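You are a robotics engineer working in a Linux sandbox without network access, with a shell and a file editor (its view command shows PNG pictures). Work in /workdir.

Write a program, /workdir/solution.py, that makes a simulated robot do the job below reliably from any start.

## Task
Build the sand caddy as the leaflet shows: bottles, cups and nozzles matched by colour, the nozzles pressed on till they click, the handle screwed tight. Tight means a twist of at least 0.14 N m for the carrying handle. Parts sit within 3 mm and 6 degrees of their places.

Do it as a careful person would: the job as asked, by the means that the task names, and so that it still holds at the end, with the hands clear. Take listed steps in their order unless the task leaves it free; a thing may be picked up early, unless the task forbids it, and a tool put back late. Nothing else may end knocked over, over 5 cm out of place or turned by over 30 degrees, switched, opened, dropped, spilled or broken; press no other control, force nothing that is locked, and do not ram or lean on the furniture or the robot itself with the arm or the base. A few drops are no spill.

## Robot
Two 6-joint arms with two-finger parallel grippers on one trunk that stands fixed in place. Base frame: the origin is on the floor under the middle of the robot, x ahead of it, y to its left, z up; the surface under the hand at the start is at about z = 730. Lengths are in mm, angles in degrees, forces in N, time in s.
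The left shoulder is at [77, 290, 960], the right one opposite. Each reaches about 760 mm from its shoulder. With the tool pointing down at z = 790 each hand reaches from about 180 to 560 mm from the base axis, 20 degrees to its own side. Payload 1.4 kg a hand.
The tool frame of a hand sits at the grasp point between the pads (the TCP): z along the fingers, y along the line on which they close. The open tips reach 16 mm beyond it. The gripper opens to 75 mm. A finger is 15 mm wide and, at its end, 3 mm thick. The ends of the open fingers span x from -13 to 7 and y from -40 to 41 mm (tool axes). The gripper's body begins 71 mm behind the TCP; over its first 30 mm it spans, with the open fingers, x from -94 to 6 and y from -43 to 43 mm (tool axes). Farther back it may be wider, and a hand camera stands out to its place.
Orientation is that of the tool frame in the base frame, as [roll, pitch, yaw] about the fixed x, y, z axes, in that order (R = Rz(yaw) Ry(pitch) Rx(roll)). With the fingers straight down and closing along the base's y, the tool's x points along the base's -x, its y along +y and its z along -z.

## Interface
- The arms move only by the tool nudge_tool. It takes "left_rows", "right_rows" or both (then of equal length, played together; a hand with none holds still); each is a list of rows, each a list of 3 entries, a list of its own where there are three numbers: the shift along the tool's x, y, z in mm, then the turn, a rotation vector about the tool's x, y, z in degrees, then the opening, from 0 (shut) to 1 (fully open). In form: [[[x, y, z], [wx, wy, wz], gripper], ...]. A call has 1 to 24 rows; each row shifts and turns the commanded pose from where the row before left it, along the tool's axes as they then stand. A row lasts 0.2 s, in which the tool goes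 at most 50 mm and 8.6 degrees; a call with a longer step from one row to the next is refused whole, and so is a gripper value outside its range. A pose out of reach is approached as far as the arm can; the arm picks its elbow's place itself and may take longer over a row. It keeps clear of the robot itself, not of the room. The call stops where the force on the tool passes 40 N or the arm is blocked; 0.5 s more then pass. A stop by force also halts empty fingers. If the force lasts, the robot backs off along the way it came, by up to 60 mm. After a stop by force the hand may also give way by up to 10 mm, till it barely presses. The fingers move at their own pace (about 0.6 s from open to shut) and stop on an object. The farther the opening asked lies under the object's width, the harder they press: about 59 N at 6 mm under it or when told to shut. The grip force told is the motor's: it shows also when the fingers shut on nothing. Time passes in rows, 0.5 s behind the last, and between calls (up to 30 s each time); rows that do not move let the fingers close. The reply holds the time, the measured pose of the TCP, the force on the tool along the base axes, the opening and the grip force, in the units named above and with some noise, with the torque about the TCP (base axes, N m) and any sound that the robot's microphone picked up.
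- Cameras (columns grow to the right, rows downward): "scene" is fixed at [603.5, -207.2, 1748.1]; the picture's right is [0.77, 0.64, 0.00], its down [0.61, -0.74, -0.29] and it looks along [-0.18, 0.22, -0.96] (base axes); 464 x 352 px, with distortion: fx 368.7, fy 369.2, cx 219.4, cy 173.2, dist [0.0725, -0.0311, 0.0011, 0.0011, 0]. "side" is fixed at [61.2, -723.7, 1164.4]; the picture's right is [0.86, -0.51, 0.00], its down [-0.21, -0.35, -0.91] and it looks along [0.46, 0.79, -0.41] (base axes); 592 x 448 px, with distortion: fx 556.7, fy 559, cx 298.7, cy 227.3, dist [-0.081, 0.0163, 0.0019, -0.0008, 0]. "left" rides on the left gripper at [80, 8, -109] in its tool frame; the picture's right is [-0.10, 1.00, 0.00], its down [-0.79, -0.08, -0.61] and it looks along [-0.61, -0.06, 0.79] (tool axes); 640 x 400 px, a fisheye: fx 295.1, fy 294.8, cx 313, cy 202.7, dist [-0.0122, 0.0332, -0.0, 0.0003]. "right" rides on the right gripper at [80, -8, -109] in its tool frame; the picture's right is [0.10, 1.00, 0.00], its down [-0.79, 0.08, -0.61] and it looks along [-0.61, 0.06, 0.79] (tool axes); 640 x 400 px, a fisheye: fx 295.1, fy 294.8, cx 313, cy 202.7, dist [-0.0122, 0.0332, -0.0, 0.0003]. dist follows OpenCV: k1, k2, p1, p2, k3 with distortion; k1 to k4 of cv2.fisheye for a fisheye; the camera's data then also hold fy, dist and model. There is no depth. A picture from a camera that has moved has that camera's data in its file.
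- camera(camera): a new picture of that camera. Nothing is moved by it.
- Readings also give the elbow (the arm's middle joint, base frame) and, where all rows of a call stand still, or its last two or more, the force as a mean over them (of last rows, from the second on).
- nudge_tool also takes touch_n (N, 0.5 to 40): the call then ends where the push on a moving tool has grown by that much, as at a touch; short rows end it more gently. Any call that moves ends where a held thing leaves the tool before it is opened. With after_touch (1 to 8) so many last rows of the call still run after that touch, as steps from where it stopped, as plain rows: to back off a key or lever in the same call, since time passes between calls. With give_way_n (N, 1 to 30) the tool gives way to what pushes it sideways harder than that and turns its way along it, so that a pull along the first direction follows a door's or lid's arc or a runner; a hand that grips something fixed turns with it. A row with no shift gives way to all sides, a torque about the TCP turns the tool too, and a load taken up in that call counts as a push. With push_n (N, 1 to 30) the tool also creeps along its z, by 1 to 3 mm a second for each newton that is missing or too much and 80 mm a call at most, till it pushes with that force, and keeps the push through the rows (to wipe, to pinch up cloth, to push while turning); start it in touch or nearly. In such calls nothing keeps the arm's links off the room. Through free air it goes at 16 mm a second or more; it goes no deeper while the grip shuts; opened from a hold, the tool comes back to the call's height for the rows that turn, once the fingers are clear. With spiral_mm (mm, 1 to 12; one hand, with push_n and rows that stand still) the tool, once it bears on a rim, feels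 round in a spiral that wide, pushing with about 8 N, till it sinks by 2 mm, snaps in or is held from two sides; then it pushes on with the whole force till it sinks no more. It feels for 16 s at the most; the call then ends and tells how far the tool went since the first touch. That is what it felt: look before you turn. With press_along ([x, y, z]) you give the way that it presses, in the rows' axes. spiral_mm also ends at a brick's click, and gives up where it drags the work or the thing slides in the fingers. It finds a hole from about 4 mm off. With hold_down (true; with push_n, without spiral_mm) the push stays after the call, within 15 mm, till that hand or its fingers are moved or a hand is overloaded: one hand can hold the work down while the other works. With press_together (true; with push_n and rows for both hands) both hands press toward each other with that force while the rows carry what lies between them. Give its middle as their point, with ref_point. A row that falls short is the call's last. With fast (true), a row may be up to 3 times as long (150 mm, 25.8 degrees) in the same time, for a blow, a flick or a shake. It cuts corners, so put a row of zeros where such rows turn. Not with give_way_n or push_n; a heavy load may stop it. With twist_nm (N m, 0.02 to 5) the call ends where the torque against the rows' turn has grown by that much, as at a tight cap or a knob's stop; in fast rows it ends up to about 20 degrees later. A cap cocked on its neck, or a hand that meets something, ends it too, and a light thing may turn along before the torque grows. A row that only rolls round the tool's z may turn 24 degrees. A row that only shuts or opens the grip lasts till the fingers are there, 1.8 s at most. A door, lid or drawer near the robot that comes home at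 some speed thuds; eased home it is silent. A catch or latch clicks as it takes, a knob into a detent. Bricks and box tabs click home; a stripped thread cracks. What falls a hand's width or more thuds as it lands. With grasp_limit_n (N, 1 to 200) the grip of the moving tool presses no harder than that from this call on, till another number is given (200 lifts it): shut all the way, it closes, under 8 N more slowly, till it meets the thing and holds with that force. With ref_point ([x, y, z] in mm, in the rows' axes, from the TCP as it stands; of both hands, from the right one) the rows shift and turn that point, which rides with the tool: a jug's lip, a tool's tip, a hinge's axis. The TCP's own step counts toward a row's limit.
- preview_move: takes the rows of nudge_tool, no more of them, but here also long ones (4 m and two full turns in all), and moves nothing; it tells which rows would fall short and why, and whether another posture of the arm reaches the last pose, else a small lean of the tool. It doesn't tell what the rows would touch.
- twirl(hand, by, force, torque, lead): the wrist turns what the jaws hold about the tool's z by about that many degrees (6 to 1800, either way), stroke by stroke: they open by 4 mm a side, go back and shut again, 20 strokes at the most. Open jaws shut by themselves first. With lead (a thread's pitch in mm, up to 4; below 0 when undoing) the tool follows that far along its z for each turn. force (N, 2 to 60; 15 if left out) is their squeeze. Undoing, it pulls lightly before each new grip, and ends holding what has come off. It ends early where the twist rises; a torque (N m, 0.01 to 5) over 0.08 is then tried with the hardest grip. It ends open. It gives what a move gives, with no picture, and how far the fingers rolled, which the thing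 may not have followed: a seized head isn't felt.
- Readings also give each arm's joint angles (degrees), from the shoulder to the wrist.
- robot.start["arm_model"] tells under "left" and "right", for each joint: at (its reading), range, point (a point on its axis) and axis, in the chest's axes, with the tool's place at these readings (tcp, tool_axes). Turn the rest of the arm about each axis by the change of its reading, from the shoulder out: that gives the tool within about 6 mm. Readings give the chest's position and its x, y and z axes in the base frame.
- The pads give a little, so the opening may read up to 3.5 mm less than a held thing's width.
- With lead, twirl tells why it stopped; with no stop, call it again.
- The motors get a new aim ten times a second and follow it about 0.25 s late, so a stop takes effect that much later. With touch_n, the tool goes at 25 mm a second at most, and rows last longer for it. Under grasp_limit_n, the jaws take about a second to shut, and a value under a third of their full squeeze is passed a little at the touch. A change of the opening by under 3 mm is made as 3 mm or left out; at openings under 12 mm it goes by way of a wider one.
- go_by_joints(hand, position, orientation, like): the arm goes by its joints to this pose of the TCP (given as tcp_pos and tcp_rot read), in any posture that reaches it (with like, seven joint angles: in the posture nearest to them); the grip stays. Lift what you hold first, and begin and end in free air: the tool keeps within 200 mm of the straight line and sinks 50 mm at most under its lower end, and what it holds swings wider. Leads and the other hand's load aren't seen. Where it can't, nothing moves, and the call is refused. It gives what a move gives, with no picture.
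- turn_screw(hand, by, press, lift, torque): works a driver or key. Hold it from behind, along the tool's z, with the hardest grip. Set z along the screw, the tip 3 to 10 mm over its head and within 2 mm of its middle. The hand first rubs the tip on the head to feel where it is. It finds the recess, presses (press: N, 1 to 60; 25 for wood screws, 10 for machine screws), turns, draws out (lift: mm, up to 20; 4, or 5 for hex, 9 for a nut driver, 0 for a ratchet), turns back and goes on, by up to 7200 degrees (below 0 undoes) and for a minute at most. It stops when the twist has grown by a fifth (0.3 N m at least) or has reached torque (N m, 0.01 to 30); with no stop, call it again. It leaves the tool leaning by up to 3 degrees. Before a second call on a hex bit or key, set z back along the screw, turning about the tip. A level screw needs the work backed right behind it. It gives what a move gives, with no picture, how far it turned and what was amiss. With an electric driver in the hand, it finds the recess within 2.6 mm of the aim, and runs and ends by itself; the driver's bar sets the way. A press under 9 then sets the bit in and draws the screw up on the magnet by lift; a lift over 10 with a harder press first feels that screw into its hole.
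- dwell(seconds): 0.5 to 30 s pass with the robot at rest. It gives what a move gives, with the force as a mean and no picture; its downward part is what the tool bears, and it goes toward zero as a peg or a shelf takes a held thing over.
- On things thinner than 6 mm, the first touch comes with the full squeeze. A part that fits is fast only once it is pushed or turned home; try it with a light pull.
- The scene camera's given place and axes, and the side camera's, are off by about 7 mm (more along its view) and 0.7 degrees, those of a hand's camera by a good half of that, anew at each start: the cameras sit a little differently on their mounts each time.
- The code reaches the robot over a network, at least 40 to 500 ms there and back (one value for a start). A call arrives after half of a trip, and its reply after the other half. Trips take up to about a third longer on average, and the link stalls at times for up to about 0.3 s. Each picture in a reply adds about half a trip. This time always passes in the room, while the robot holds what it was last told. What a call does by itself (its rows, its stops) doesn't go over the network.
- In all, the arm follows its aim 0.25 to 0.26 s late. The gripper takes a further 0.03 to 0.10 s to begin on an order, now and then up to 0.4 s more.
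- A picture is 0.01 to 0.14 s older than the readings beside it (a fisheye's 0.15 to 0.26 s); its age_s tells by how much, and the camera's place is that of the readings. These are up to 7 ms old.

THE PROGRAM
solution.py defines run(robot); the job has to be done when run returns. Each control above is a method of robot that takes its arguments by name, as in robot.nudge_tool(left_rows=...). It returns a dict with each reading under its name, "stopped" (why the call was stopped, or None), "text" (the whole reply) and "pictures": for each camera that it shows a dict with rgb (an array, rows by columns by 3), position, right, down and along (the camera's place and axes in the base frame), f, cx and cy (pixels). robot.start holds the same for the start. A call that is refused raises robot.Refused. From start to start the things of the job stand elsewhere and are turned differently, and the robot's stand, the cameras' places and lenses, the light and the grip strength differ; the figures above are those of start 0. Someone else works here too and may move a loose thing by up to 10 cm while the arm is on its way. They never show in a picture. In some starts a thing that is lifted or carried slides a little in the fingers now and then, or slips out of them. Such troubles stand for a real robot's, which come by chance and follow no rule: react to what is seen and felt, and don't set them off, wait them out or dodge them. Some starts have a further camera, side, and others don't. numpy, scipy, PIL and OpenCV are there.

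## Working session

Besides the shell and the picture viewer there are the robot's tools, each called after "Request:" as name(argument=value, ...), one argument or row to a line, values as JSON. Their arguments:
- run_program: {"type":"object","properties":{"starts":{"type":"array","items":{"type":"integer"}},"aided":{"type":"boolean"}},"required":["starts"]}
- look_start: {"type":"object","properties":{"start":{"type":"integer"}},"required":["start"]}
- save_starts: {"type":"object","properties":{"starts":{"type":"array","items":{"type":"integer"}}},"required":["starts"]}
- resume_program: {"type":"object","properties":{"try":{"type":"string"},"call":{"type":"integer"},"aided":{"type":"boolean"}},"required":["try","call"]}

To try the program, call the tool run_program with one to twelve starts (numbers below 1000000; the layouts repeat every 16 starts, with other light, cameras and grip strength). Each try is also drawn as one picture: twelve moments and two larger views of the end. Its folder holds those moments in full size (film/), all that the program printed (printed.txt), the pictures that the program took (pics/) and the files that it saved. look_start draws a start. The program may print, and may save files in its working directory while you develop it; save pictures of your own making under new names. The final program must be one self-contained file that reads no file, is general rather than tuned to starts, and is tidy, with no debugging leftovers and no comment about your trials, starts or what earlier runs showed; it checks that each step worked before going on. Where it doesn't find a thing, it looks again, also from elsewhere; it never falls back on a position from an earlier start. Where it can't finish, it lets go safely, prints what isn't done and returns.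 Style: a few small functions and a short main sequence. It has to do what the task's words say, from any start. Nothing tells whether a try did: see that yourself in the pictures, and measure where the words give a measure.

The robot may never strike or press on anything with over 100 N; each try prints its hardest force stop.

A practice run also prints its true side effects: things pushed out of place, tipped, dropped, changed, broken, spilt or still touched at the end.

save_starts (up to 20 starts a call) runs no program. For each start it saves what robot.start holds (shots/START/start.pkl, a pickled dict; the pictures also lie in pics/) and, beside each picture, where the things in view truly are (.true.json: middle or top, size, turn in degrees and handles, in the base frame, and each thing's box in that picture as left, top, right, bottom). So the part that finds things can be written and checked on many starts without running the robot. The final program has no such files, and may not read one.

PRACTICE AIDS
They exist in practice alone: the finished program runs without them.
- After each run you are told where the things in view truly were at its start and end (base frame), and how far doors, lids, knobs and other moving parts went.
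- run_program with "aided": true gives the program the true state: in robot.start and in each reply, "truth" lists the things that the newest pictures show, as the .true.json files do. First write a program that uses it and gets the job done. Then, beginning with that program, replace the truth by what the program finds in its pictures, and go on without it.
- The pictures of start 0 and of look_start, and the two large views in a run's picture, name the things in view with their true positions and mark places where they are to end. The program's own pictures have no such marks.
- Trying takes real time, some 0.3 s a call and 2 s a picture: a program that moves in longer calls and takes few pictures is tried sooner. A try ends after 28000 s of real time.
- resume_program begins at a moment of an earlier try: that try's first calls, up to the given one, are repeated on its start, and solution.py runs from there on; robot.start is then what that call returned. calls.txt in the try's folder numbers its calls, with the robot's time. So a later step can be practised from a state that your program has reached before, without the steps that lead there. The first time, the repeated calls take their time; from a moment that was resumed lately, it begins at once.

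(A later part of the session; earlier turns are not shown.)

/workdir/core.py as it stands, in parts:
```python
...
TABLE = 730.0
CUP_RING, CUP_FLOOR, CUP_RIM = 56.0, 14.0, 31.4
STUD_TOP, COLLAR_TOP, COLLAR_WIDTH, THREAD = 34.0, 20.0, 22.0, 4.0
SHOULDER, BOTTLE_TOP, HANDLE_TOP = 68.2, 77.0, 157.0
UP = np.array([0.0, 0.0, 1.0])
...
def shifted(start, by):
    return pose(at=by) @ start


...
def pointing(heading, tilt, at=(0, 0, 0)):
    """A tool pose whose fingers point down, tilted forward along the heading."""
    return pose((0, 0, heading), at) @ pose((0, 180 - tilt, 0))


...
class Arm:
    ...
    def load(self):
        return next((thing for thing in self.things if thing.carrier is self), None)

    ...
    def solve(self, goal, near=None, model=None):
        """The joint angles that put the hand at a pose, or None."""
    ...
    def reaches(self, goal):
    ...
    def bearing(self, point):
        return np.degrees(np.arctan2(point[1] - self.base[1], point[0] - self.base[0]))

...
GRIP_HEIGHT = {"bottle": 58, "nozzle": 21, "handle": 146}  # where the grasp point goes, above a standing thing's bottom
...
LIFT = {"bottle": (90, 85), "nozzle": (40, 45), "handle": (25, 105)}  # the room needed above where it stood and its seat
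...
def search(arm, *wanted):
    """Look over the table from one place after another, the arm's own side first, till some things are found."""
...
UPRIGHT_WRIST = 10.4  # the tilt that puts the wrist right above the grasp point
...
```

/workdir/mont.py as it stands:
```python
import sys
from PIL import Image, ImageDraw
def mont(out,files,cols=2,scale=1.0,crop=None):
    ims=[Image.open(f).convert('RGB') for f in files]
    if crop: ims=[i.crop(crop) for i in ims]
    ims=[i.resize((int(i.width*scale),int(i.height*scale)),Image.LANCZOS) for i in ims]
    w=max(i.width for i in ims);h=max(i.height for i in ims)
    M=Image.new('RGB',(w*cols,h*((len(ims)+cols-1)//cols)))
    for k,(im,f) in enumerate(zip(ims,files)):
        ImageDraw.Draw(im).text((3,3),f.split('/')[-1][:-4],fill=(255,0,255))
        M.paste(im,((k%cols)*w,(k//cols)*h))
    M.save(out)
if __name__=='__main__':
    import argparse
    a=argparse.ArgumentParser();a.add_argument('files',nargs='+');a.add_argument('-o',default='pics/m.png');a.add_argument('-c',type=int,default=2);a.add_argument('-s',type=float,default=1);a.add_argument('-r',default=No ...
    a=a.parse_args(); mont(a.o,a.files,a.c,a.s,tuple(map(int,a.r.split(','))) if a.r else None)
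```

View /workdir/runs/033_start101/film.png

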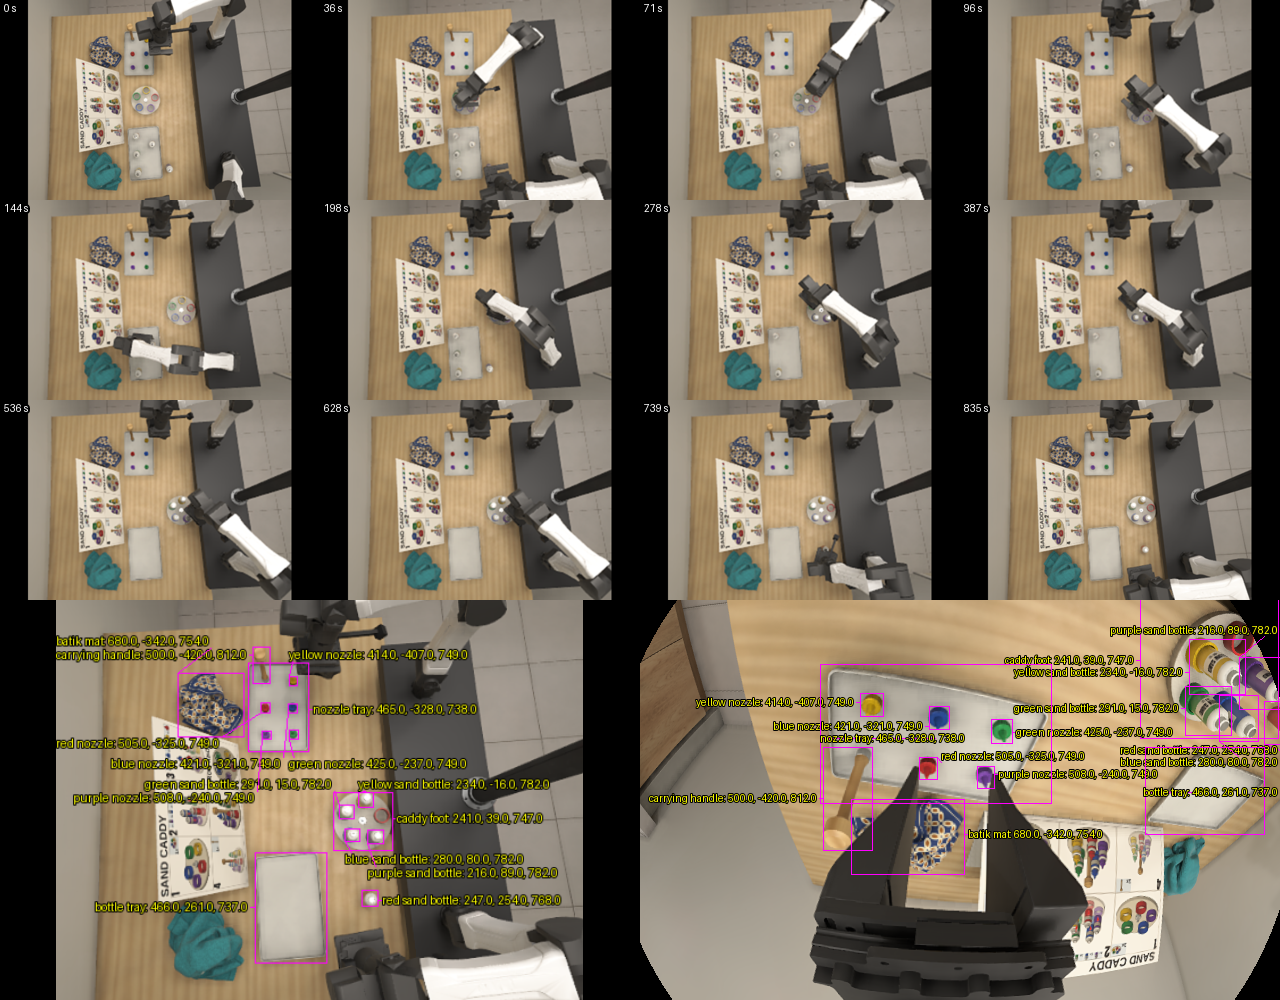

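```bash
cd /workdir && ls runs/033_start101 runs/033_start101/film && head -c 1500 runs/033_start101/calls.txt; grep -n -i "camera" runs/033_start101/calls.txt | head -70 | cut -c1-100
```

```text
runs/033_start101:
calls.txt
film
film.png
pics
printed.txt
solution.py

runs/033_start101/film:
00_0s.png
01_36s.png
02_71s.png
03_96s.png
04_144s.png
05_198s.png
06_278s.png
07_387s.png
08_536s.png
09_628s.png
10_739s.png
11_835s.png
1 0.8 s go_by_joints
2 3.4 s nudge_tool
3 4.3 s go_by_joints
4 7.4 s nudge_tool
5 11.5 s nudge_tool
6 12.4 s nudge_tool
7 12.6 s camera
8 17.3 s nudge_tool
9 20.8 s nudge_tool
10 21.7 s nudge_tool
11 21.9 s camera
12 26.2 s nudge_tool
13 27.1 s nudge_tool
14 27.3 s camera
15 31.2 s nudge_tool
16 32.1 s nudge_tool
17 32.3 s camera
18 36.2 s nudge_tool
19 37.1 s nudge_tool
20 37.5 s camera
21 41.2 s nudge_tool
22 42.1 s nudge_tool
23 42.3 s camera
24 42.7 s preview_move
25 45.7 s nudge_tool
26 46.6 s nudge_tool
27 46.7 s camera
28 48.6 s nudge_tool
29 49.9 s nudge_tool
30 50.1 s preview_move
31 51.4 s nudge_tool
32 51.6 s preview_move
33 52.9 s nudge_tool
34 53.1 s preview_move
35 54.4 s nudge_tool
36 54.5 s preview_move
37 55.9 s nudge_tool
38 56.0 s preview_move
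39 57.3 s nudge_tool
40 57.5 s preview_move
41 58.8 s nudge_tool
42 59.0 s preview_move
43 60.3 s nudge_tool
44 60.5 s preview_move
45 61.9 s nudge_tool
46 62.0 s preview_move
47 63.3 s nudge_tool
48 64.3 s go_by_joints
49 65.6 s nudge_tool
50 67.1 s nudge_tool
51 70.0 s nudge_tool
52 70.9 s nudge_tool
53 71.1 s camera
54 75.5 s nudge_tool
55 79.8 s nudge_tool
56 80.7 s nudge_tool
57 80.8 s camera
58 84.9 s nudge_tool
59 85.8 s nudge_tool
60 86.0 s camera
61 89.9 s nudge_tool
62 90.8 s nudge_tool
63 91.0 s camera
64 94.7 s nudge_tool
65 95.6 s nudge_tool
66 95.8 s camera
67 100.1 s nudge_tool
68 101.0 s nudge_tool
69 101.2 s camera
70 105.1 s nudge_tool
71 106.0 s nudge_tool
72 106.2 s camera
73 110.9 s nudge_tool
74 7:7 12.6 s camera
11:11 21.9 s camera
14:14 27.3 s camera
17:17 32.3 s camera
20:20 37.5 s camera
23:23 42.3 s camera
27:27 46.7 s camera
53:53 71.1 s camera
57:57 80.8 s camera
60:60 86.0 s camera
63:63 91.0 s camera
66:66 95.8 s camera
69:69 101.2 s camera
72:72 106.2 s camera
76:76 116.3 s camera
79:79 122.6 s camera
83:83 129.6 s camera
86:86 135.3 s camera
90:90 141.8 s camera
101:101 156.9 s camera
104:104 161.6 s camera
114:114 172.4 s camera
117:117 175.6 s camera
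140:140 204.2 s camera
144:144 210.1 s camera
154:154 224.8 s camera
157:157 229.1 s camera
173:173 249.2 s camera
177:177 254.9 s camera
185:185 268.8 s camera
188:188 274.3 s camera
192:192 279.1 s camera
195:195 284.8 s camera
199:199 289.6 s camera
202:202 295.2 s camera
214:214 323.0 s camera
226:226 342.5 s camera
229:229 347.7 s camera
233:233 356.2 s camera
241:241 368.2 s camera
244:244 372.4 s camera
258:258 391.1 s camera
262:262 397.7 s camera
265:265 405.3 s camera
269:269 413.1 s camera
278:278 430.0 s camera
281:281 433.3 s camera
297:297 453.1 s camera
302:302 463.0 s camera
318:318 500.8 s camera
327:327 514.9 s camera
330:330 522.5 s camera
334:334 529.1 s camera
337:337 536.7 s camera
341:341 543.1 s camera
344:344 550.8 s camera
356:356 578.6 s camera
367:367 595.3 s camera
370:370 602.6 s camera
374:374 608.9 s camera
377:377 616.0 s camera
381:381 622.3 s camera
384:384 629.4 s camera
395:395 656.8 s camera
405:405 674.0 s camera
408:408 681.0 s camera
412:412 687.3 s camera
415:415 694.5 s camera
419:419 700.8 s camera
422:422 708.0 s camera
```

```bash
cd /workdir && ls runs/033_start101/pics | head -50; python3 mont.py $(ls runs/033_start101/pics/*.png | sed -n '8,27p') -c 5 -s 0.45
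```

```text
000_left.json
000_left.png
000_right.json
000_right.png
000_scene.json
000_scene.png
000_side.json
000_side.png
009_left.json
009_left.png
014_right.json
014_right.png
018_right.json
018_right.png
022_right.json
022_right.png
026_right.json
026_right.png
030_right.json
030_right.png
034_right.json
034_right.png
065_right.json
065_right.png
070_left.json
070_left.png
074_left.json
074_left.png
078_left.json
078_left.png
082_left.json
082_left.png
086_left.json
086_left.png
089_left.json
089_left.png
094_right.json
094_right.png
098_right.json
098_right.png
103_left.json
103_left.png
106_left.json
106_left.png
111_left.json
111_left.png
124_left.json
124_left.png
128_left.json
128_left.png
```

View /workdir/pics/m.png

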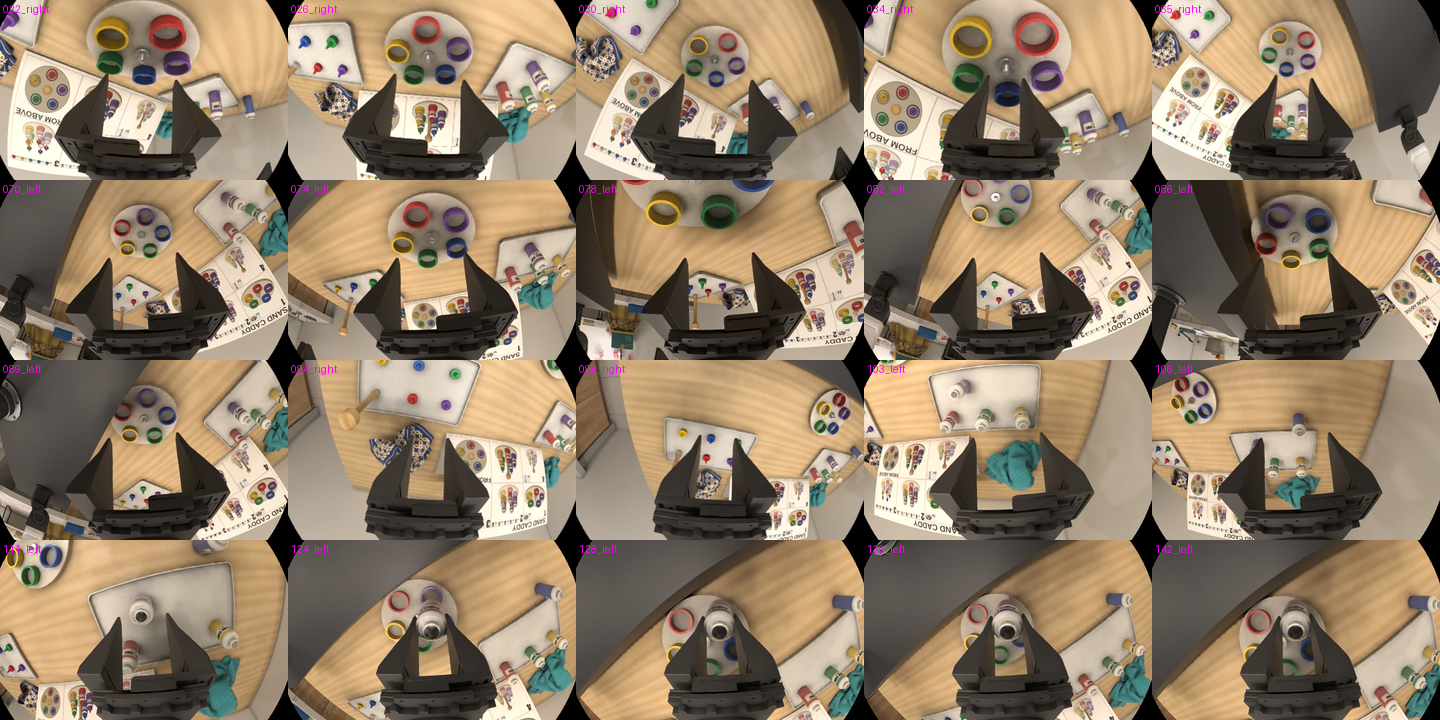

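```bash
cd /workdir && cat offline.py | head -40; ls runs | tail -40; ls shots | head -30
```

```text
import pickle,types,json,glob
from core import *
np.set_printoptions(precision=2,suppress=True,linewidth=220)
def truth(s):
    T={}
    for f in glob.glob(f'shots/{s}/pics/*.true.json'):
        d=json.load(open(f)); d=d if isinstance(d,list) else d.get('things',d)
        for t in d: T[t['name']]=t
    return T
def setup(s,side):
    st=pickle.load(open(f'shots/{s}/start.pkl','rb')); T=truth(s)
    foot=make_foot(); B=[make_bottle(c) for c in COLOURS]; N=[make_nozzle(c) for c in COLOURS]; H=make_handle()
    A=Arm(types.SimpleNamespace(start=st),side,[foot,*B,*N,H]); A.calibrate_mount()
    p=Picture(st['pictures'][side]); p.hide_gripper(inv(A.mount),A.opening)
    foot.put(pose((0,0,T['caddy foot']['yaw']-90),(*T['caddy foot']['centre'][:2],730)))
    g=guess_foot(A,p,24); A.errors[BASE]=change(pose(at=-A.base)@foot.pose@inv(g)@pose(at=A.base))
    Sighting(A,p,{foot:STILL},FAR).accept()
    tp={}
    for t in B+N+[H]:
        d=T.get({'handle':'carrying handle'}.get(t.name,t.name.replace('bottle','sand bottle')))
        if d: tp[t]=pose(at=(*d['centre'][:2],d['foot_top_z'][0]))
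    return A,p,foot,B,N,H,tp
def from_run(run,ckpt,call,side,opening=52):
    n,arms=pickle.load(open(f'runs/{run}/{ckpt}.pkl','rb')); A=arms[side=='right']
    st=pickle.load(open('shots/0/start.pkl','rb')); A0=Arm(types.SimpleNamespace(start=st),side,[])
    d=json.load(open(f'runs/{run}/pics/{call:03d}_{side}.json')); d['rgb']=cv2.imread(f'runs/{run}/pics/{call:03d}_{side}.png')[...,::-1]
    cam=pose(Rotation.from_matrix(np.transpose([d['right'],d['down'],d['along']])).as_matrix(),d['position'])
    A.links=A.motors=A.solve(cam@inv(A0.mount),None,lambda a:A.chain(a)[0]); A.opening=opening
    p=Picture(d); p.hide_gripper(inv(A.mount),opening); return A,p
def draw(S,picture,things,size=None):
    im=cv2.resize(np.clip(picture.rgb,0,255).astype(np.uint8)[...,::-1],None,fx=3,fy=3,interpolation=cv2.INTER_CUBIC)
    scene=dict(zip(S.before,S.in_camera(S.x,S.before)))
    for t in things:
        p,n,pa=outline(picture,scene,t)
        if not len(p): continue
        uv=picture.pixels(apply(scene[t],p)); off,w=picture.edges(uv,n,pa,2)
        for u,o,ww in zip(uv,off,w): cv2.circle(im,tuple(((u+.5)*3-.5).round().astype(int).tolist()),1,(255,255,255) if ww>0 and abs(o)<1.1 else (0,0,255),-1)
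    if size:
        u=picture.pixels(apply(scene[things[0]],UP*things[0].height/2))*3; im=cv2.getRectSubPix(im,(size,size),tuple(u.tolist()))
        cv2.putText(im,f'{S.match[things[0]]:.2f}',(3,18),0,.6,(255,0,255),2)
025_start4
025_start5
025_start6
025_start7
025_start8
025_start9
026_start4
027_start4
028_start10
028_start12
028_start13
028_start14
028_start15
028_start7
029_start10
029_start12
029_start13
029_start14
029_start15
029_start7
030_start1
030_start10
030_start11
030_start2
030_start4
030_start7
031_start10
031_start3
032_start10
032_start11
032_start14
032_start2
032_start4
032_start7
033_start100
033_start101
033_start102
033_start103
033_start104
033_start105
0
1
10
11
12
13
14
15
2
3
4
5
6
7
8
9
```

```bash
cd /workdir && cat > t40.py <<'EOF'
import pickle, numpy as np, sys
from core import *
np.set_printoptions(precision=1,suppress=True,linewidth=200)
n,arms=pickle.load(open('runs/032_start4/end.pkl','rb'))
def ok_seat(arm,seat,kind):
    over=seat+UP*GRIP_HEIGHT[kind]; n=0
    for tilt in (12,):
        for turn in range(-100,101,20):
            t=pointing(arm.bearing(over)+turn,tilt,over)
            n+= arm.reaches(t) and arm.reaches(shifted(t,UP*LIFT[kind][1]))
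    return n
def ok_swing(arm,mid):
    knob=mid+UP*(COLLAR_TOP+2+143)
    for a in range(-98,91,15):
        if arm.solve(pointing(arm.bearing(knob)+a,UPRIGHT_WRIST,knob)) is None: return 0
    return 1
for arm in arms:
    print(arm.side,arm.base,arm.errors[:6])
    for x in range(230,431,20):
        row=[]
        for y in range(-120,121,40):
            mid=np.array([x,y,TABLE]); ring=[mid+[56*np.cos(a),56*np.sin(a),CUP_FLOOR] for a in np.radians(range(0,360,60))]
            kind='bottle' if arm.side=='left' else 'nozzle'
            k=min(ok_seat(arm,s+UP*(SHOULDER if kind=='nozzle' else 0),kind) for s in ring)
            row.append(f"{k:2d}/{ok_seat(arm,mid+UP*COLLAR_TOP,'handle'):2d}/{ok_swing(arm,mid)}")
        print(x,'  '.join(row),flush=True)
EOF
time python3 t40.py
```

```text
left [ 60.2 299.9 919.4] [17.1  4.7 -1.7 -0.4 -1.  -3. ]
230  0/ 0/1   0/ 7/1   0/ 9/1   0/11/1   0/11/1   0/11/1   0/11/1
250  0/ 0/1   0/ 6/1   0/ 9/1   0/11/1   0/11/1   0/11/1   0/11/1
270  0/ 0/1   0/ 5/1   0/ 8/1   0/10/1   0/11/1   0/11/1   0/11/1
290  0/ 0/1   0/ 2/1   0/ 7/1   0/ 9/1   0/11/1   0/11/1   0/11/1
310  0/ 0/1   0/ 0/1   3/ 7/1   2/ 9/1   2/11/1   2/11/1   2/11/1
330  0/ 0/0   0/ 0/1   6/ 5/1   6/ 8/1   5/ 9/1   5/11/1   4/11/1
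350  0/ 0/0   0/ 0/1   7/ 2/1  11/ 7/1  11/ 9/1  11/10/1  10/11/1
370  0/ 0/0   0/ 0/1   0/ 0/1  11/ 5/1  11/ 8/1  11/ 9/1  11/11/1
390  0/ 0/0   0/ 0/0   0/ 0/1  11/ 3/1  11/ 7/1  11/ 9/1  11/10/1
410  0/ 0/0   0/ 0/0   0/ 0/1   0/ 0/1  11/ 5/1  11/ 7/1  11/ 9/1
430  0/ 0/0   0/ 0/0   0/ 0/1   0/ 0/1   9/ 0/1  11/ 6/1  11/ 8/1
right [  60.2 -300.1  919.4] [-35.    4.5  -1.4   0.1  -0.3  -2.5]
230  1/10/1   1/10/1   1/ 9/1   1/ 8/1   1/ 6/1   0/ 2/1   0/ 0/1
250  3/10/1   4/ 9/1   4/ 9/1   4/ 8/1   4/ 5/1   3/ 0/1   0/ 0/1
270  6/10/1   6/ 9/1   6/ 8/1   7/ 7/1   7/ 4/1   0/ 0/1   0/ 0/1
290 11/ 9/1  11/ 9/1  11/ 8/1  11/ 6/1  11/ 2/1   0/ 0/1   0/ 0/0
310 11/ 9/1  11/ 8/1  11/ 7/1  11/ 5/1   9/ 0/1   0/ 0/1   0/ 0/0
330 11/ 9/1  11/ 7/1  11/ 6/1  11/ 3/1   0/ 0/1   0/ 0/1   0/ 0/0
350 11/ 7/1  11/ 7/1  11/ 5/1  10/ 0/1   0/ 0/1   0/ 0/0   0/ 0/0
370 11/ 7/1  11/ 5/1  11/ 1/1   0/ 0/1   0/ 0/1   0/ 0/0   0/ 0/0
390 11/ 5/1  11/ 3/1   9/ 0/1   0/ 0/1   0/ 0/0   0/ 0/0   0/ 0/0
410 11/ 3/1  11/ 0/1   0/ 0/1   0/ 0/0   0/ 0/0   0/ 0/0   0/ 0/0
430  9/ 0/1   0/ 0/1   0/ 0/1   0/ 0/0   0/ 0/0   0/ 0/0   0/ 0/0
real	1m12.313s
user	1m12.194s
sys	0m0.071s
```

```bash
cd /workdir && cat > t41.py <<'EOF'
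import re,glob,collections,numpy as np
S=collections.defaultdict(list)
for f in glob.glob('runs/03[02]_start*/dev.txt'):
    n=0
    for l in open(f):
        if l.startswith('PLACED'): n+=1
        m=re.search(r'(fit|best of \d+ \(lean \d+\)) (\d+) call (\d+) (.*) moved',l)
        if m and 'foot:' in l:
            sc=float(re.search(r'foot:([\d.]+)',l).group(1)); kind='alone' if m.group(4).startswith('foot') else 'with'
            S[n,kind].append((sc,f.split('/')[1],m.group(2)))
for k in sorted(S):
    v=sorted(S[k]); a=np.array([x[0] for x in v]); print(k,len(a),np.percentile(a,[0,5,25,50,75]).round(2),v[:3])
EOF
python3 t41.py
```

```text
(0, 'alone') 120 [0.   0.93 0.95 0.96 0.97] [(0.0, '032_start14', '7'), (0.0, '032_start7', '4'), (0.91, '032_start11', '11')]
(0, 'with') 39 [0.87 0.88 0.92 0.94 0.94] [(0.87, '030_start1', '34'), (0.88, '030_start1', '32'), (0.88, '032_start14', '53')]
(1, 'with') 37 [0.79 0.82 0.9  0.91 0.92] [(0.79, '030_start1', '39'), (0.82, '030_start1', '40'), (0.82, '032_start7', '47')]
(2, 'with') 32 [0.71 0.73 0.8  0.84 0.89] [(0.71, '032_start10', '62'), (0.72, '032_start7', '53'), (0.74, '032_start7', '52')]
(3, 'with') 29 [0.8  0.8  0.86 0.89 0.91] [(0.8, '032_start10', '69'), (0.8, '032_start2', '65'), (0.81, '032_start10', '66')]
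(4, 'with') 34 [0.69 0.78 0.83 0.86 0.88] [(0.69, '032_start11', '75'), (0.77, '030_start1', '60'), (0.78, '032_start11', '72')]
(5, 'with') 21 [0.75 0.76 0.77 0.79 0.84] [(0.75, '032_start2', '89'), (0.76, '032_start14', '133'), (0.76, '032_start2', '88')]
(6, 'with') 22 [0.65 0.73 0.76 0.8  0.84] [(0.65, '032_start10', '103'), (0.73, '032_start10', '102'), (0.74, '032_start10', '104')]
(7, 'with') 24 [0.69 0.7  0.76 0.82 0.85] [(0.69, '032_start11', '101'), (0.7, '032_start11', '100'), (0.73, '030_start1', '108')]
(8, 'alone') 1 [0.86 0.86 0.86 0.86 0.86] [(0.86, '030_start1', '117')]
(8, 'with') 23 [0.42 0.46 0.86 0.91 0.95] [(0.42, '030_start1', '120'), (0.44, '030_start1', '116'), (0.64, '030_start1', '118')]
(9, 'alone') 3 [0.82 0.82 0.83 0.84 0.84] [(0.82, '032_start14', '159'), (0.84, '032_start14', '164'), (0.85, '032_start14', '161')]
(9, 'with') 27 [0.53 0.54 0.61 0.8  0.86] [(0.53, '032_start14', '163'), (0.54, '032_start14', '158'), (0.54, '032_start14', '160')]
(10, 'with') 21 [0.67 0.69 0.75 0.78 0.81] [(0.67, '032_start4', '120'), (0.69, '032_start2', '118'), (0.71, '032_start14', '173')]
```

```bash
cd /workdir && python3 mont.py runs/032_start14/fit/158.jpg runs/032_start14/fit/160.jpg runs/030_start1/fit/116.jpg runs/030_start1/fit/120.jpg -c 2 -s 0.7; grep -n -E "fit (11[4-9]|12[0-2]) |\) (11[4-9]|12[0-2]) " runs/030_start1/dev.txt | cut -c1-220
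```

```text
474:   fit 114 call 474 red nozzle:1.00 moved [1.96 0.23 0.26] pass [ 0.15 -0.05  0.11] 0.1s
475:   fit 115 call 474 handle:0.79 moved [0.79 0.48 0.17] pass [ 0.08 -0.04  0.08] 0.1s
485:   fit 116 call 484 yellow nozzle:0.93 yellow bottle:0.72 foot:0.44 moved [-0.31  0.12  1.48 -0.16  0.45 -0.1  -0.41  1.5  -0.13 -0.15] pass [0.14 0.13 0.11] 0.1s
487:   fit 117 call 487 foot:0.86 moved [ 3.2   2.77 -3.66] pass [ 0.    0.   -0.01] 0.1s
489:   fit 118 call 491 yellow nozzle:0.97 yellow bottle:0.72 foot:0.64 moved [-0.23  0.11  1.42 -0.18  0.36 -0.06 -0.44 -0.38  0.68  0.63] pass [ 0.03 -0.08  0.02] 0.1s
491:   fit 119 call 494 yellow nozzle:0.95 yellow bottle:0.70 foot:0.78 moved [-0.43 -0.03  0.23 -0.08  0.18 -0.03 -0.03  0.2   0.03  0.11] pass [-0.08  0.02 -0.17] 0.1s
521:   fit 120 call 519 yellow nozzle:0.87 foot:0.42 moved [-0.29 -1.05 -0.29  0.86  0.54] pass [ 0.04 -0.09  0.01] 0.1s
526:   fit 121 call 524 red nozzle:1.00 moved [-2.8   1.12 -0.03] pass [-0.07 -0.16 -0.  ] 0.1s
527:   fit 122 call 524 handle:0.91 moved [-3.44  1.74  0.44] pass [-0.01 -0.22  0.29] 0.1s
```

View /workdir/pics/m.png

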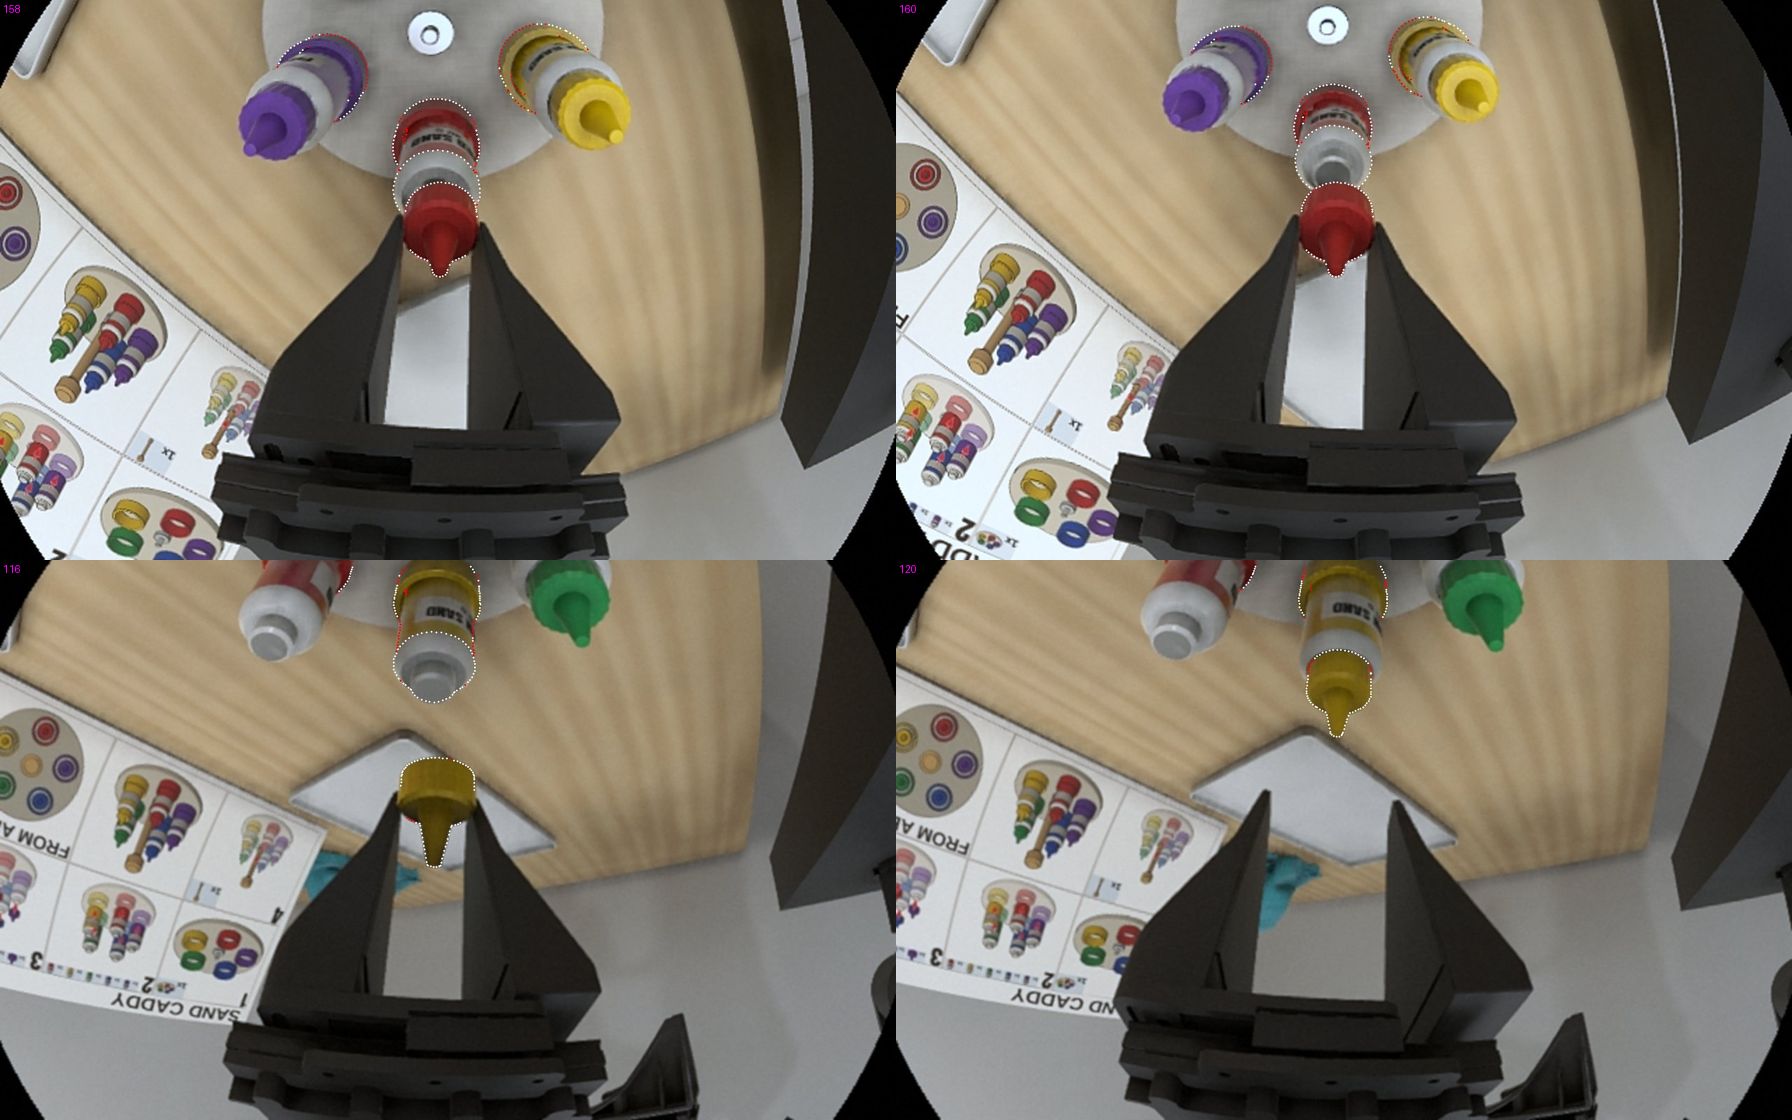

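```bash
cd /workdir && cat > t42.py <<'EOF'
import re,glob,collections,numpy as np,sys
S=collections.defaultdict(list)
for f in sorted(glob.glob(sys.argv[1])):
    for l in open(f):
        m=re.match(r'LOWER (.*) call (\d+) aim \[(.*?)\] at \[(.*?)\] sunk (\S+)',l)
        if m:
            aim=np.array(m.group(3).split(),float); kind=m.group(1).split()[-1]
            S[kind,'probe' if aim[1]>4 else 'in'].append(float(m.group(5)))
for k in sorted(S): print(k,len(S[k]),np.sort(S[k]).round(1).tolist())
EOF
python3 t42.py 'runs/0[23][0-9]_start*/dev.txt' | cut -c1-2200
```

```text
('bottle', 'in') 110 [-0.0, 0.1, 0.2, 0.2, 0.2, 0.2, 0.2, 0.3, 0.3, 0.4, 0.4, 0.4, 0.4, 0.4, 0.5, 0.5, 0.5, 0.6, 0.7, 0.8, 0.9, 1.1, 1.1, 1.1, 1.2, 1.2, 1.3, 1.8, 1.8, 1.9, 2.1, 2.1, 2.2, 2.3, 2.3, 2.5, 2.5, 2.6, 2.7, 3.0, 3.3, 3.4, 3.7, 3.7, 3.8, 3.8, 3.8, 4.0, 4.1, 4.4, 4.6, 4.7, 4.8, 4.9, 5.0, 5.0, 5.2, 5.2, 5.4, 5.4, 5.4, 5.4, 5.5, 5.6, 5.6, 5.6, 5.7, 5.8, 5.9, 5.9, 5.9, 6.0, 6.0, 6.1, 6.2, 6.4, 6.4, 6.4, 6.5, 6.5, 6.6, 6.7, 6.7, 6.8, 6.9, 7.0, 7.1, 7.1, 7.1, 7.2, 7.2, 7.5, 7.6, 7.7, 7.8, 7.8, 8.0, 8.1, 8.1, 8.2, 8.4, 8.6, 8.6, 8.6, 8.6, 9.0, 9.1, 9.4, 9.4, 11.9]
('bottle', 'probe') 88 [-3.2, -3.1, -3.0, -2.7, -2.6, -2.6, -2.4, -2.4, -2.4, -2.3, -2.3, -2.3, -2.2, -2.2, -2.2, -2.2, -2.2, -2.2, -2.2, -2.2, -2.1, -2.1, -2.1, -2.1, -2.0, -2.0, -2.0, -2.0, -2.0, -2.0, -2.0, -2.0, -2.0, -2.0, -1.9, -1.9, -1.9, -1.9, -1.9, -1.9, -1.9, -1.9, -1.9, -1.9, -1.8, -1.8, -1.8, -1.8, -1.8, -1.8, -1.8, -1.8, -1.8, -1.8, -1.8, -1.8, -1.8, -1.7, -1.7, -1.7, -1.6, -1.6, -1.6, -1.6, -1.6, -1.6, -1.6, -1.6, -1.6, -1.6, -1.5, -1.5, -1.5, -1.4, -1.4, -1.4, -1.4, -1.3, -1.3, -1.3, -1.2, -1.1, -1.1, -1.0, -1.0, -0.7, 5.5, 6.5]
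('handle', 'in') 26 [-0.8, -0.7, -0.6, -0.5, -0.5, -0.4, -0.4, -0.2, -0.2, 0.0, -0.0, 0.0, 1.4, 2.9, 3.8, 3.9, 4.2, 4.9, 5.0, 5.2, 5.8, 5.8, 6.6, 7.4, 7.8, 10.4]
('handle', 'probe') 15 [0.9, 1.2, 1.2, 1.4, 1.4, 1.5, 1.6, 1.7, 1.7, 2.0, 2.0, 2.1, 2.3, 2.5, 8.9]
('nozzle', 'in') 109 [-0.6, -0.5, -0.4, -0.4, -0.3, -0.2, -0.2, -0.2, -0.2, -0.1, -0.1, -0.1, -0.1, -0.1, -0.1, -0.0, -0.0, 0.1, 0.1, 0.1, 0.2, 0.2, 0.2, 0.2, 0.2, 0.2, 0.4, 0.5, 0.6, 0.7, 0.7, 1.1, 1.3, 1.3, 1.4, 1.6, 1.7, 1.8, 1.8, 1.8, 1.8, 1.8, 1.8, 1.8, 1.8, 1.8, 1.8, 1.9, 1.9, 1.9, 1.9, 1.9, 1.9, 2.0, 2.0, 2.1, 2.1, 2.1, 2.1, 2.1, 2.1, 2.2, 2.2, 2.2, 2.3, 2.3, 2.3, 2.3, 2.3, 2.3, 2.3, 2.3, 2.4, 2.4, 2.4, 2.4, 2.4, 2.4, 2.4, 2.4, 2.4, 2.4, 2.5, 2.5, 2.5, 2.5, 2.6, 2.6, 2.6, 2.6, 2.6, 2.6, 2.7, 2.7, 2.8, 2.8, 2.8, 2.8, 2.8, 2.9, 2.9, 2.9, 3.0, 3.0, 3.1, 3.3, 4.3, 5.0, 5.5]
('nozzle', 'probe') 79 [-9.6, -0.4, -0.3, -0.3, -0.1, -0.1, -0.0, -0.0, 0.0, 0.0, 0.1, 0.1, 0.1, 0.1, 0.1, 0.1, 0.1, 0.1, 0.2, 0.2, 0.2, 0.2, 0.3, 0.3, 0.3, 0.3, 0.3, 0.4, 0.4, 0.4, 0.4, 0.4, 0.4, 0.4, 0.4, 0.5, 0.5, 0.5, 0.5, 0.5, 0.5, 0.5, 0.5, 0.6, 0.6, 0.6, 0.6, 0.6, 0.6, 0.7, 0.8, 0.8, 0.8, 0.8, 0.8, 0.8, 0.8, 0.8, 0.8, 0.9, 0.9, 0.9, 1.0, 1.1, 1.1, 1.1, 1.2, 1.2, 1.5, 1.6, 1.6, 1.7, 1.8, 1.8, 2.4, 3.6, 6.2, 7.2, 7.3]
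```

```bash
cd /workdir && grep -h -E "!!.*(slip|left the|thud|slid)" runs/0[12]*_start*/dev.txt | cut -c1-260 | head -20; echo; grep -n -E "!!|PRINT|CHAOS|PICK_UP|pick_up ->" runs/030_start1/dev.txt | cut -c1-230 | head -70
```

```text
   !! 265 nudge_tool None ['heard: thud']
   !! 603 nudge_tool stopped in row 8 (right hand): the held thing left the tool; the commanded pose is now the measured one ['stopped in row 8 (right hand): the held thing left the tool; the commanded pose is now the measured one']
   !! 32 nudge_tool stopped in row 5 (right hand): the held thing left the tool; the commanded pose is now the measured one ['stopped in row 5 (right hand): the held thing left the tool; the commanded pose is now the measured one']
   !! 201 nudge_tool stopped in row 6 (left hand): the held thing left the tool; the commanded pose is now the measured one ['stopped in row 6 (left hand): the held thing left the tool; the commanded pose is now the measured one']
   !! 134 nudge_tool None ['heard: thud']
   !! 148 nudge_tool None ['heard: thud']
   !! 160 nudge_tool None ['heard: thud']
   !! 92 nudge_tool None ['heard: thud']
   !! 107 nudge_tool None ['heard: thud']
   !! 121 nudge_tool None ['heard: thud']
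   !! 135 nudge_tool None ['heard: thud']
   !! 148 nudge_tool None ['heard: thud']
   !! 106 nudge_tool None ['heard: thud']
   !! 120 nudge_tool None ['heard: thud']
   !! 136 nudge_tool None ['heard: thud']
   !! 148 nudge_tool None ['heard: thud']
   !! 134 nudge_tool None ['heard: thud']
   !! 149 nudge_tool None ['heard: thud']
   !! 163 nudge_tool None ['heard: thud']
   !! 124 nudge_tool None ['heard: thud']

52:PICK_UP purple bottle call 87 left est (array([485.7 , 198.12, 770.91]), 0) true ([475.0, 210.0, 772.0], -62.0, 0, [734.0, 811.0])
65:   pick_up -> True call 96 est (array([483.73, 197.35, 793.61]), 1) true ([474.0, 210.0, 795.0], -62.0, 1, [756.0, 834.0]) tool -13 11
93:PICK_UP blue bottle call 121 left est (array([464.3 , 305.66, 771.26]), 0) true ([453.0, 319.0, 772.0], 74.0, 0, [734.0, 811.0])
102:   pick_up -> True call 128 est (array([463.37, 307.62, 794.19]), 1) true ([452.0, 319.0, 794.0], 74.0, 1, [755.0, 833.0]) tool 1 11
128:PICK_UP green bottle call 153 left est (array([569.16, 245.84, 771.41]), 0) true ([558.0, 261.0, 772.0], -87.0, 0, [734.0, 811.0])
137:   pick_up -> True call 161 est (array([566.82, 247.54, 790.68]), 1) true ([555.0, 262.0, 790.0], -87.0, 1, [751.0, 829.0]) tool -6 11
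162:PICK_UP yellow bottle call 183 left est (array([563.82, 339.79, 771.62]), 0) true ([551.0, 354.0, 772.0], -62.0, 0, [734.0, 811.0])
170:   pick_up -> True call 191 est (array([559.88, 340.16, 789.11]), 1) true ([547.0, 354.0, 788.0], -62.0, 1, [749.0, 827.0]) tool 5 11
196:PICK_UP red bottle call 213 left est (array([570.19, 153.23, 771.06]), 0) true ([562.0, 167.0, 772.0], -137.0, 0, [734.0, 811.0])
203:   pick_up -> True call 220 est (array([568.05, 152.8 , 787.29]), 2) true ([558.0, 168.0, 787.0], -137.0, 2, [747.0, 826.0]) tool -16 17
231:PICK_UP purple nozzle call 245 right est (array([ 554.81, -248.95,  748.22]), 0) true ([551.0, -229.0, 749.0], -90.0, 0, [734.0, 765.0])
240:   pick_up -> True call 253 est (array([ 551.86, -247.88,  767.7 ]), 1) true ([548.0, -229.0, 768.0], -91.0, 1, [753.0, 784.0]) tool 6 11
260:   !! 271 nudge_tool None ['heard: snap']
266:PICK_UP blue nozzle call 276 right est (array([ 471.42, -333.23,  748.07]), 0) true ([469.0, -315.0, 749.0], -90.0, 0, [734.0, 765.0])
275:   pick_up -> True call 283 est (array([ 469.64, -334.9 ,  771.6 ]), 1) true ([467.0, -316.0, 772.0], -90.0, 2, [756.0, 788.0]) tool -25 11
298:   !! 305 nudge_tool None ['heard: snap']
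304:PICK_UP green nozzle call 310 right est (array([ 471.8 , -249.17,  748.34]), 0) true ([468.0, -231.0, 749.0], -90.0, 0, [734.0, 765.0])
316:   pick_up -> True call 319 est (array([ 470.65, -247.73,  773.03]), 0) true ([467.0, -231.0, 774.0], -90.0, 0, [759.0, 790.0]) tool 7 12
317:   !! 321 nudge_tool None ['heard: thud']
318:CHAOS dropped green nozzle call 321 from [ 470.63 -247.8   757.53]
319:PRINT Trying again: the green nozzle has slipped out of the fingers
324:PICK_UP green nozzle call 328 right est (array([449.62, -39.43, 744.59]), 88) true ([444.0, -22.0, 743.0], 1.0, 90, [728.0, 757.0])
332:   pick_up -> True call 335 est (array([439.85, -40.33, 767.11]), 87) true ([440.0, -23.0, 764.0], 2.0, 91, [749.0, 779.0]) tool -60 4
334:   !! 339 nudge_tool stopped in row 4 (right hand): the held thing left the tool; the commanded pose is now the measured one ['stopped in row 4 (right hand): the held thing left the tool; the commanded pose is now the measured
335:PRINT Trying again: the green nozzle has slipped out of the fingers
338:PICK_UP green nozzle call 344 right est (array([ 254.94, -216.76,  747.72]), 0) true ([254.0, -205.0, 745.0], 82.0, 0, [730.0, 761.0])
348:   pick_up -> True call 353 est (array([ 255.74, -217.91,  773.19]), 0) true ([254.0, -204.0, 772.0], 81.0, 0, [756.0, 787.0]) tool 63 13
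349:CHAOS dropped green nozzle call 355 from [ 255.83 -217.87  757.69]
350:PRINT Trying again: the green nozzle has slipped out of the fingers
355:PICK_UP green nozzle call 359 right est (array([ 254.53, -214.  ,  745.3 ]), 90) true ([254.0, -205.0, 745.0], 81.0, 0, [730.0, 761.0])
359:   pick_up -> False call 364 est None true ([254.0, -205.0, 745.0], 81.0, 0, [730.0, 761.0]) tool -69 24
369:PICK_UP green nozzle call 374 right est (array([ 257.53, -220.32,  748.35]), 0) true ([254.0, -205.0, 745.0], 81.0, 0, [730.0, 761.0])
379:   pick_up -> True call 383 est (array([ 257.39, -218.83,  774.98]), 1) true ([256.0, -204.0, 772.0], 81.0, 0, [757.0, 788.0]) tool 62 12
380:   !! 385 nudge_tool None ['heard: thud']
381:CHAOS dropped green nozzle call 385 from [ 257.56 -218.84  759.48]
382:PRINT Trying again: the green nozzle has slipped out of the fingers
387:PICK_UP green nozzle call 392 right est (array([ 326.22, -144.74,  744.52]), 90) true ([324.0, -131.0, 743.0], -108.0, 90, [725.0, 760.0])
388:   !! 393 preview_move None ["right hand would fall short: row 1 (row 1: the arm would meet the robot's body; short by 67.0 mm and 13.0 degrees; another posture of the arm reaches the last pose)"]
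398:   pick_up -> True call 402 est (array([ 329.77, -140.74,  768.95]), 91) true ([324.0, -131.0, 768.0], -108.0, 90, [752.0, 785.0]) tool -50 4
404:PICK_UP green nozzle call 408 right est (array([ 260. , -250. ,  742.3]), 90) true ([264.0, -233.0, 743.0], 36.0, 90, [725.0, 760.0])
408:   pick_up -> False call 412 est None true ([264.0, -233.0, 743.0], 36.0, 90, [725.0, 760.0]) tool 94 44
412:PICK_UP green nozzle call 416 right est (array([ 268.37, -248.17,  744.87]), 90) true ([264.0, -233.0, 743.0], 36.0, 90, [725.0, 760.0])
423:   pick_up -> True call 427 est (array([ 265.97, -246.91,  770.96]), 91) true ([264.0, -232.0, 770.0], 36.0, 90, [752.0, 787.0]) tool -54 32
429:PICK_UP green nozzle call 434 right est (array([ 255.82, -189.96,  745.5 ]), 0) true ([253.0, -182.0, 745.0], -112.0, 0, [730.0, 761.0])
441:   pick_up -> True call 445 est (array([ 256.99, -194.19,  772.16]), 0) true ([254.0, -183.0, 772.0], -112.0, 0, [757.0, 788.0]) tool 69 12
465:   !! 465 nudge_tool None ['heard: snap']
471:PICK_UP yellow nozzle call 470 right est (array([ 469.36, -420.08,  747.7 ]), 0) true ([467.0, -401.0, 749.0], -90.0, 0, [734.0, 765.0])
483:   pick_up -> True call 480 est (array([ 469.72, -418.42,  774.25]), 0) true ([467.0, -400.0, 776.0], -90.0, 0, [760.0, 791.0]) tool -16 30
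518:   !! 514 nudge_tool None ['heard: snap']
524:PICK_UP red nozzle call 519 right est (array([ 557.68, -333.7 ,  748.09]), 0) true ([553.0, -314.0, 749.0], -90.0, 0, [734.0, 765.0])
536:   pick_up -> True call 531 est (array([ 554.22, -332.  ,  774.4 ]), 0) true ([552.0, -313.0, 775.0], -90.0, 0, [760.0, 791.0]) tool 36 12
560:   !! 553 nudge_tool None ['heard: snap']
566:PICK_UP handle call 558 right est (array([ 553.31, -428.04,  810.91]), 0) true ([553.0, -409.0, 812.0], -90.0, 0, [734.0, 891.0])
577:   pick_up -> True call 568 est (array([ 552.96, -427.87,  832.4 ]), 0) true ([551.0, -408.0, 834.0], -90.0, 0, [756.0, 913.0]) tool -15 18
661:PRINT The sand caddy is built.
```

```bash
cd /workdir && for f in $(grep -l -E "left the tool" runs/0[12]*_start*/dev.txt); do echo == $f; grep -B4 -A6 "left the tool" $f | cut -c1-250; done
```

```text
== runs/020_start0/dev.txt
   glide call 601 t 832.5 to [322.19  15.69 894.64] miss [1.79 3.16 1.6 ] dq [ 0.33 -0.39  0.26 -0.88 -0.18 -3.13]
turn call 601 t 832.5 at [  2.02   3.07 145.25] head 68.7 F [ 1.7  1.4 -1. ] T [0.02 0.21 0.5 ] lead [0.38 0.63 3.51] open 33.0 41.0
   glide call 602 t 834.5 to [322.19  15.69 894.64] miss [6.05 5.25 1.47] dq [ 0.03 -0.11 -0.13 -1.77 -0.33 -3.23]
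turn call 602 t 834.5 at [  6.27   5.15 145.11] head 43.6 F [-0.3 -1.2  0.4] T [0.03 0.06 0.55] lead [2.23 0.78 3.61] open 32.3 39.1
   !! 603 nudge_tool stopped in row 8 (right hand): the held thing left the tool; the commanded pose is now the measured one ['stopped in row 8 (right hand): the held thing left the tool; the commanded pose is now the measured one']
   glide call 604 t 837.5 to [322.19  15.69 894.64] miss [23.24  8.34  4.19] dq [-0.72 -0.05 -0.72 -4.19  2.32  0.11]
turn call 605 t 837.5 at [ 23.46   8.24 147.83] head 14.1 F [ 0.1  0.  -0.1] T [ 0.   -0.04 -0.01] lead [ 0.83 -0.33  0.05] open 0.0 45.0 true ([322.0, 26.0, 829.0], -36.0, 0, [750.0, 907.0]) ([322.0, 26.0, 747.0], 26.0)
== runs/021_start1/dev.txt
   glide call 27 t 36.8 to [456.72 -33.45 760.59] miss [ 0.22 -1.27  0.21] dq [-0.09  0.05 -0.16  0.33  0.11 -0.13]
   !! 29 preview_move None ['every row is in reach']
   !! 30 preview_move None ['every row is in reach']
   !! 31 preview_move None ['every row is in reach']
   !! 32 nudge_tool stopped in row 5 (right hand): the held thing left the tool; the commanded pose is now the measured one ['stopped in row 5 (right hand): the held thing left the tool; the commanded pose is now the measured one']
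   !! 34 preview_move None ['every row is in reach']
   !! 35 preview_move None ['every row is in reach']
   !! 36 preview_move None ['every row is in reach']
   glide call 39 t 48.7 to [410.95 -24.88 825.57] miss [-12.95  -7.37 -46.94] dq [-0.03  5.26  2.05 -2.97 -1.21  0.07]
   glide call 40 t 51.1 to [353.08 -70.06 960.  ] miss [-2.21 -0.49 -3.78] dq [ 0.17 -0.05  0.94 -0.46  0.05  0.1 ]
   fit 9 call 41 foot:0.96/453 moved [-1.16 -1.06  0.18] pass [ 0.04 -0.    0.27] 0.1s
--
   glide call 196 t 218.6 to [560.2  339.71 790.67] miss [ 1.76  0.55 -1.83] dq [-0.05  0.78 -1.04  0.4  -0.02 -0.06]
   glide call 197 t 219.6 to [560.2  339.71 790.67] miss [ 1.53  0.52 -2.21] dq [-0.05  0.86 -1.11  0.49 -0.02 -0.05]
   glide call 199 t 221.9 to [561.31 339.94 812.53] miss [-1.8  -0.09 -6.92] dq [-0.01  1.5  -1.21  1.01 -0.   -0.01]
   !! 200 preview_move None ['every row is in reach']
   !! 201 nudge_tool stopped in row 6 (left hand): the held thing left the tool; the commanded pose is now the measured one ['stopped in row 6 (left hand): the held thing left the tool; the commanded pose is now the measured one']
   glide call 202 t 224.9 to [354.3   30.13 883.86] miss [142.17 215.05  -6.2 ] dq [-37.08  11.17 -15.83   6.71  -0.63  -4.35]
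PRINT Trying again: the left hand was stopped on its way
   glide call 203 t 226.7 to [461.57 308.35 955.  ] miss [-1.12  0.35 -2.58] dq [-0.11  0.44 -0.03  0.28 -0.11 -0.01]
   fit 50 call 204 yellow bottle:0.22/89 moved [11.09  1.28  0.37] pass [ 0.01 -0.    0.01] 0.1s
   fit 51 call 204 yellow bottle:0.09/77 moved [-6.84  4.61 -0.31] pass [-0.01 -0.01 -0.01] 0.1s
   fit 52 call 204 red bottle:0.78/85 moved [ 1.28 -1.54  0.12] pass [0.06 0.1  0.07] 0.1s
```

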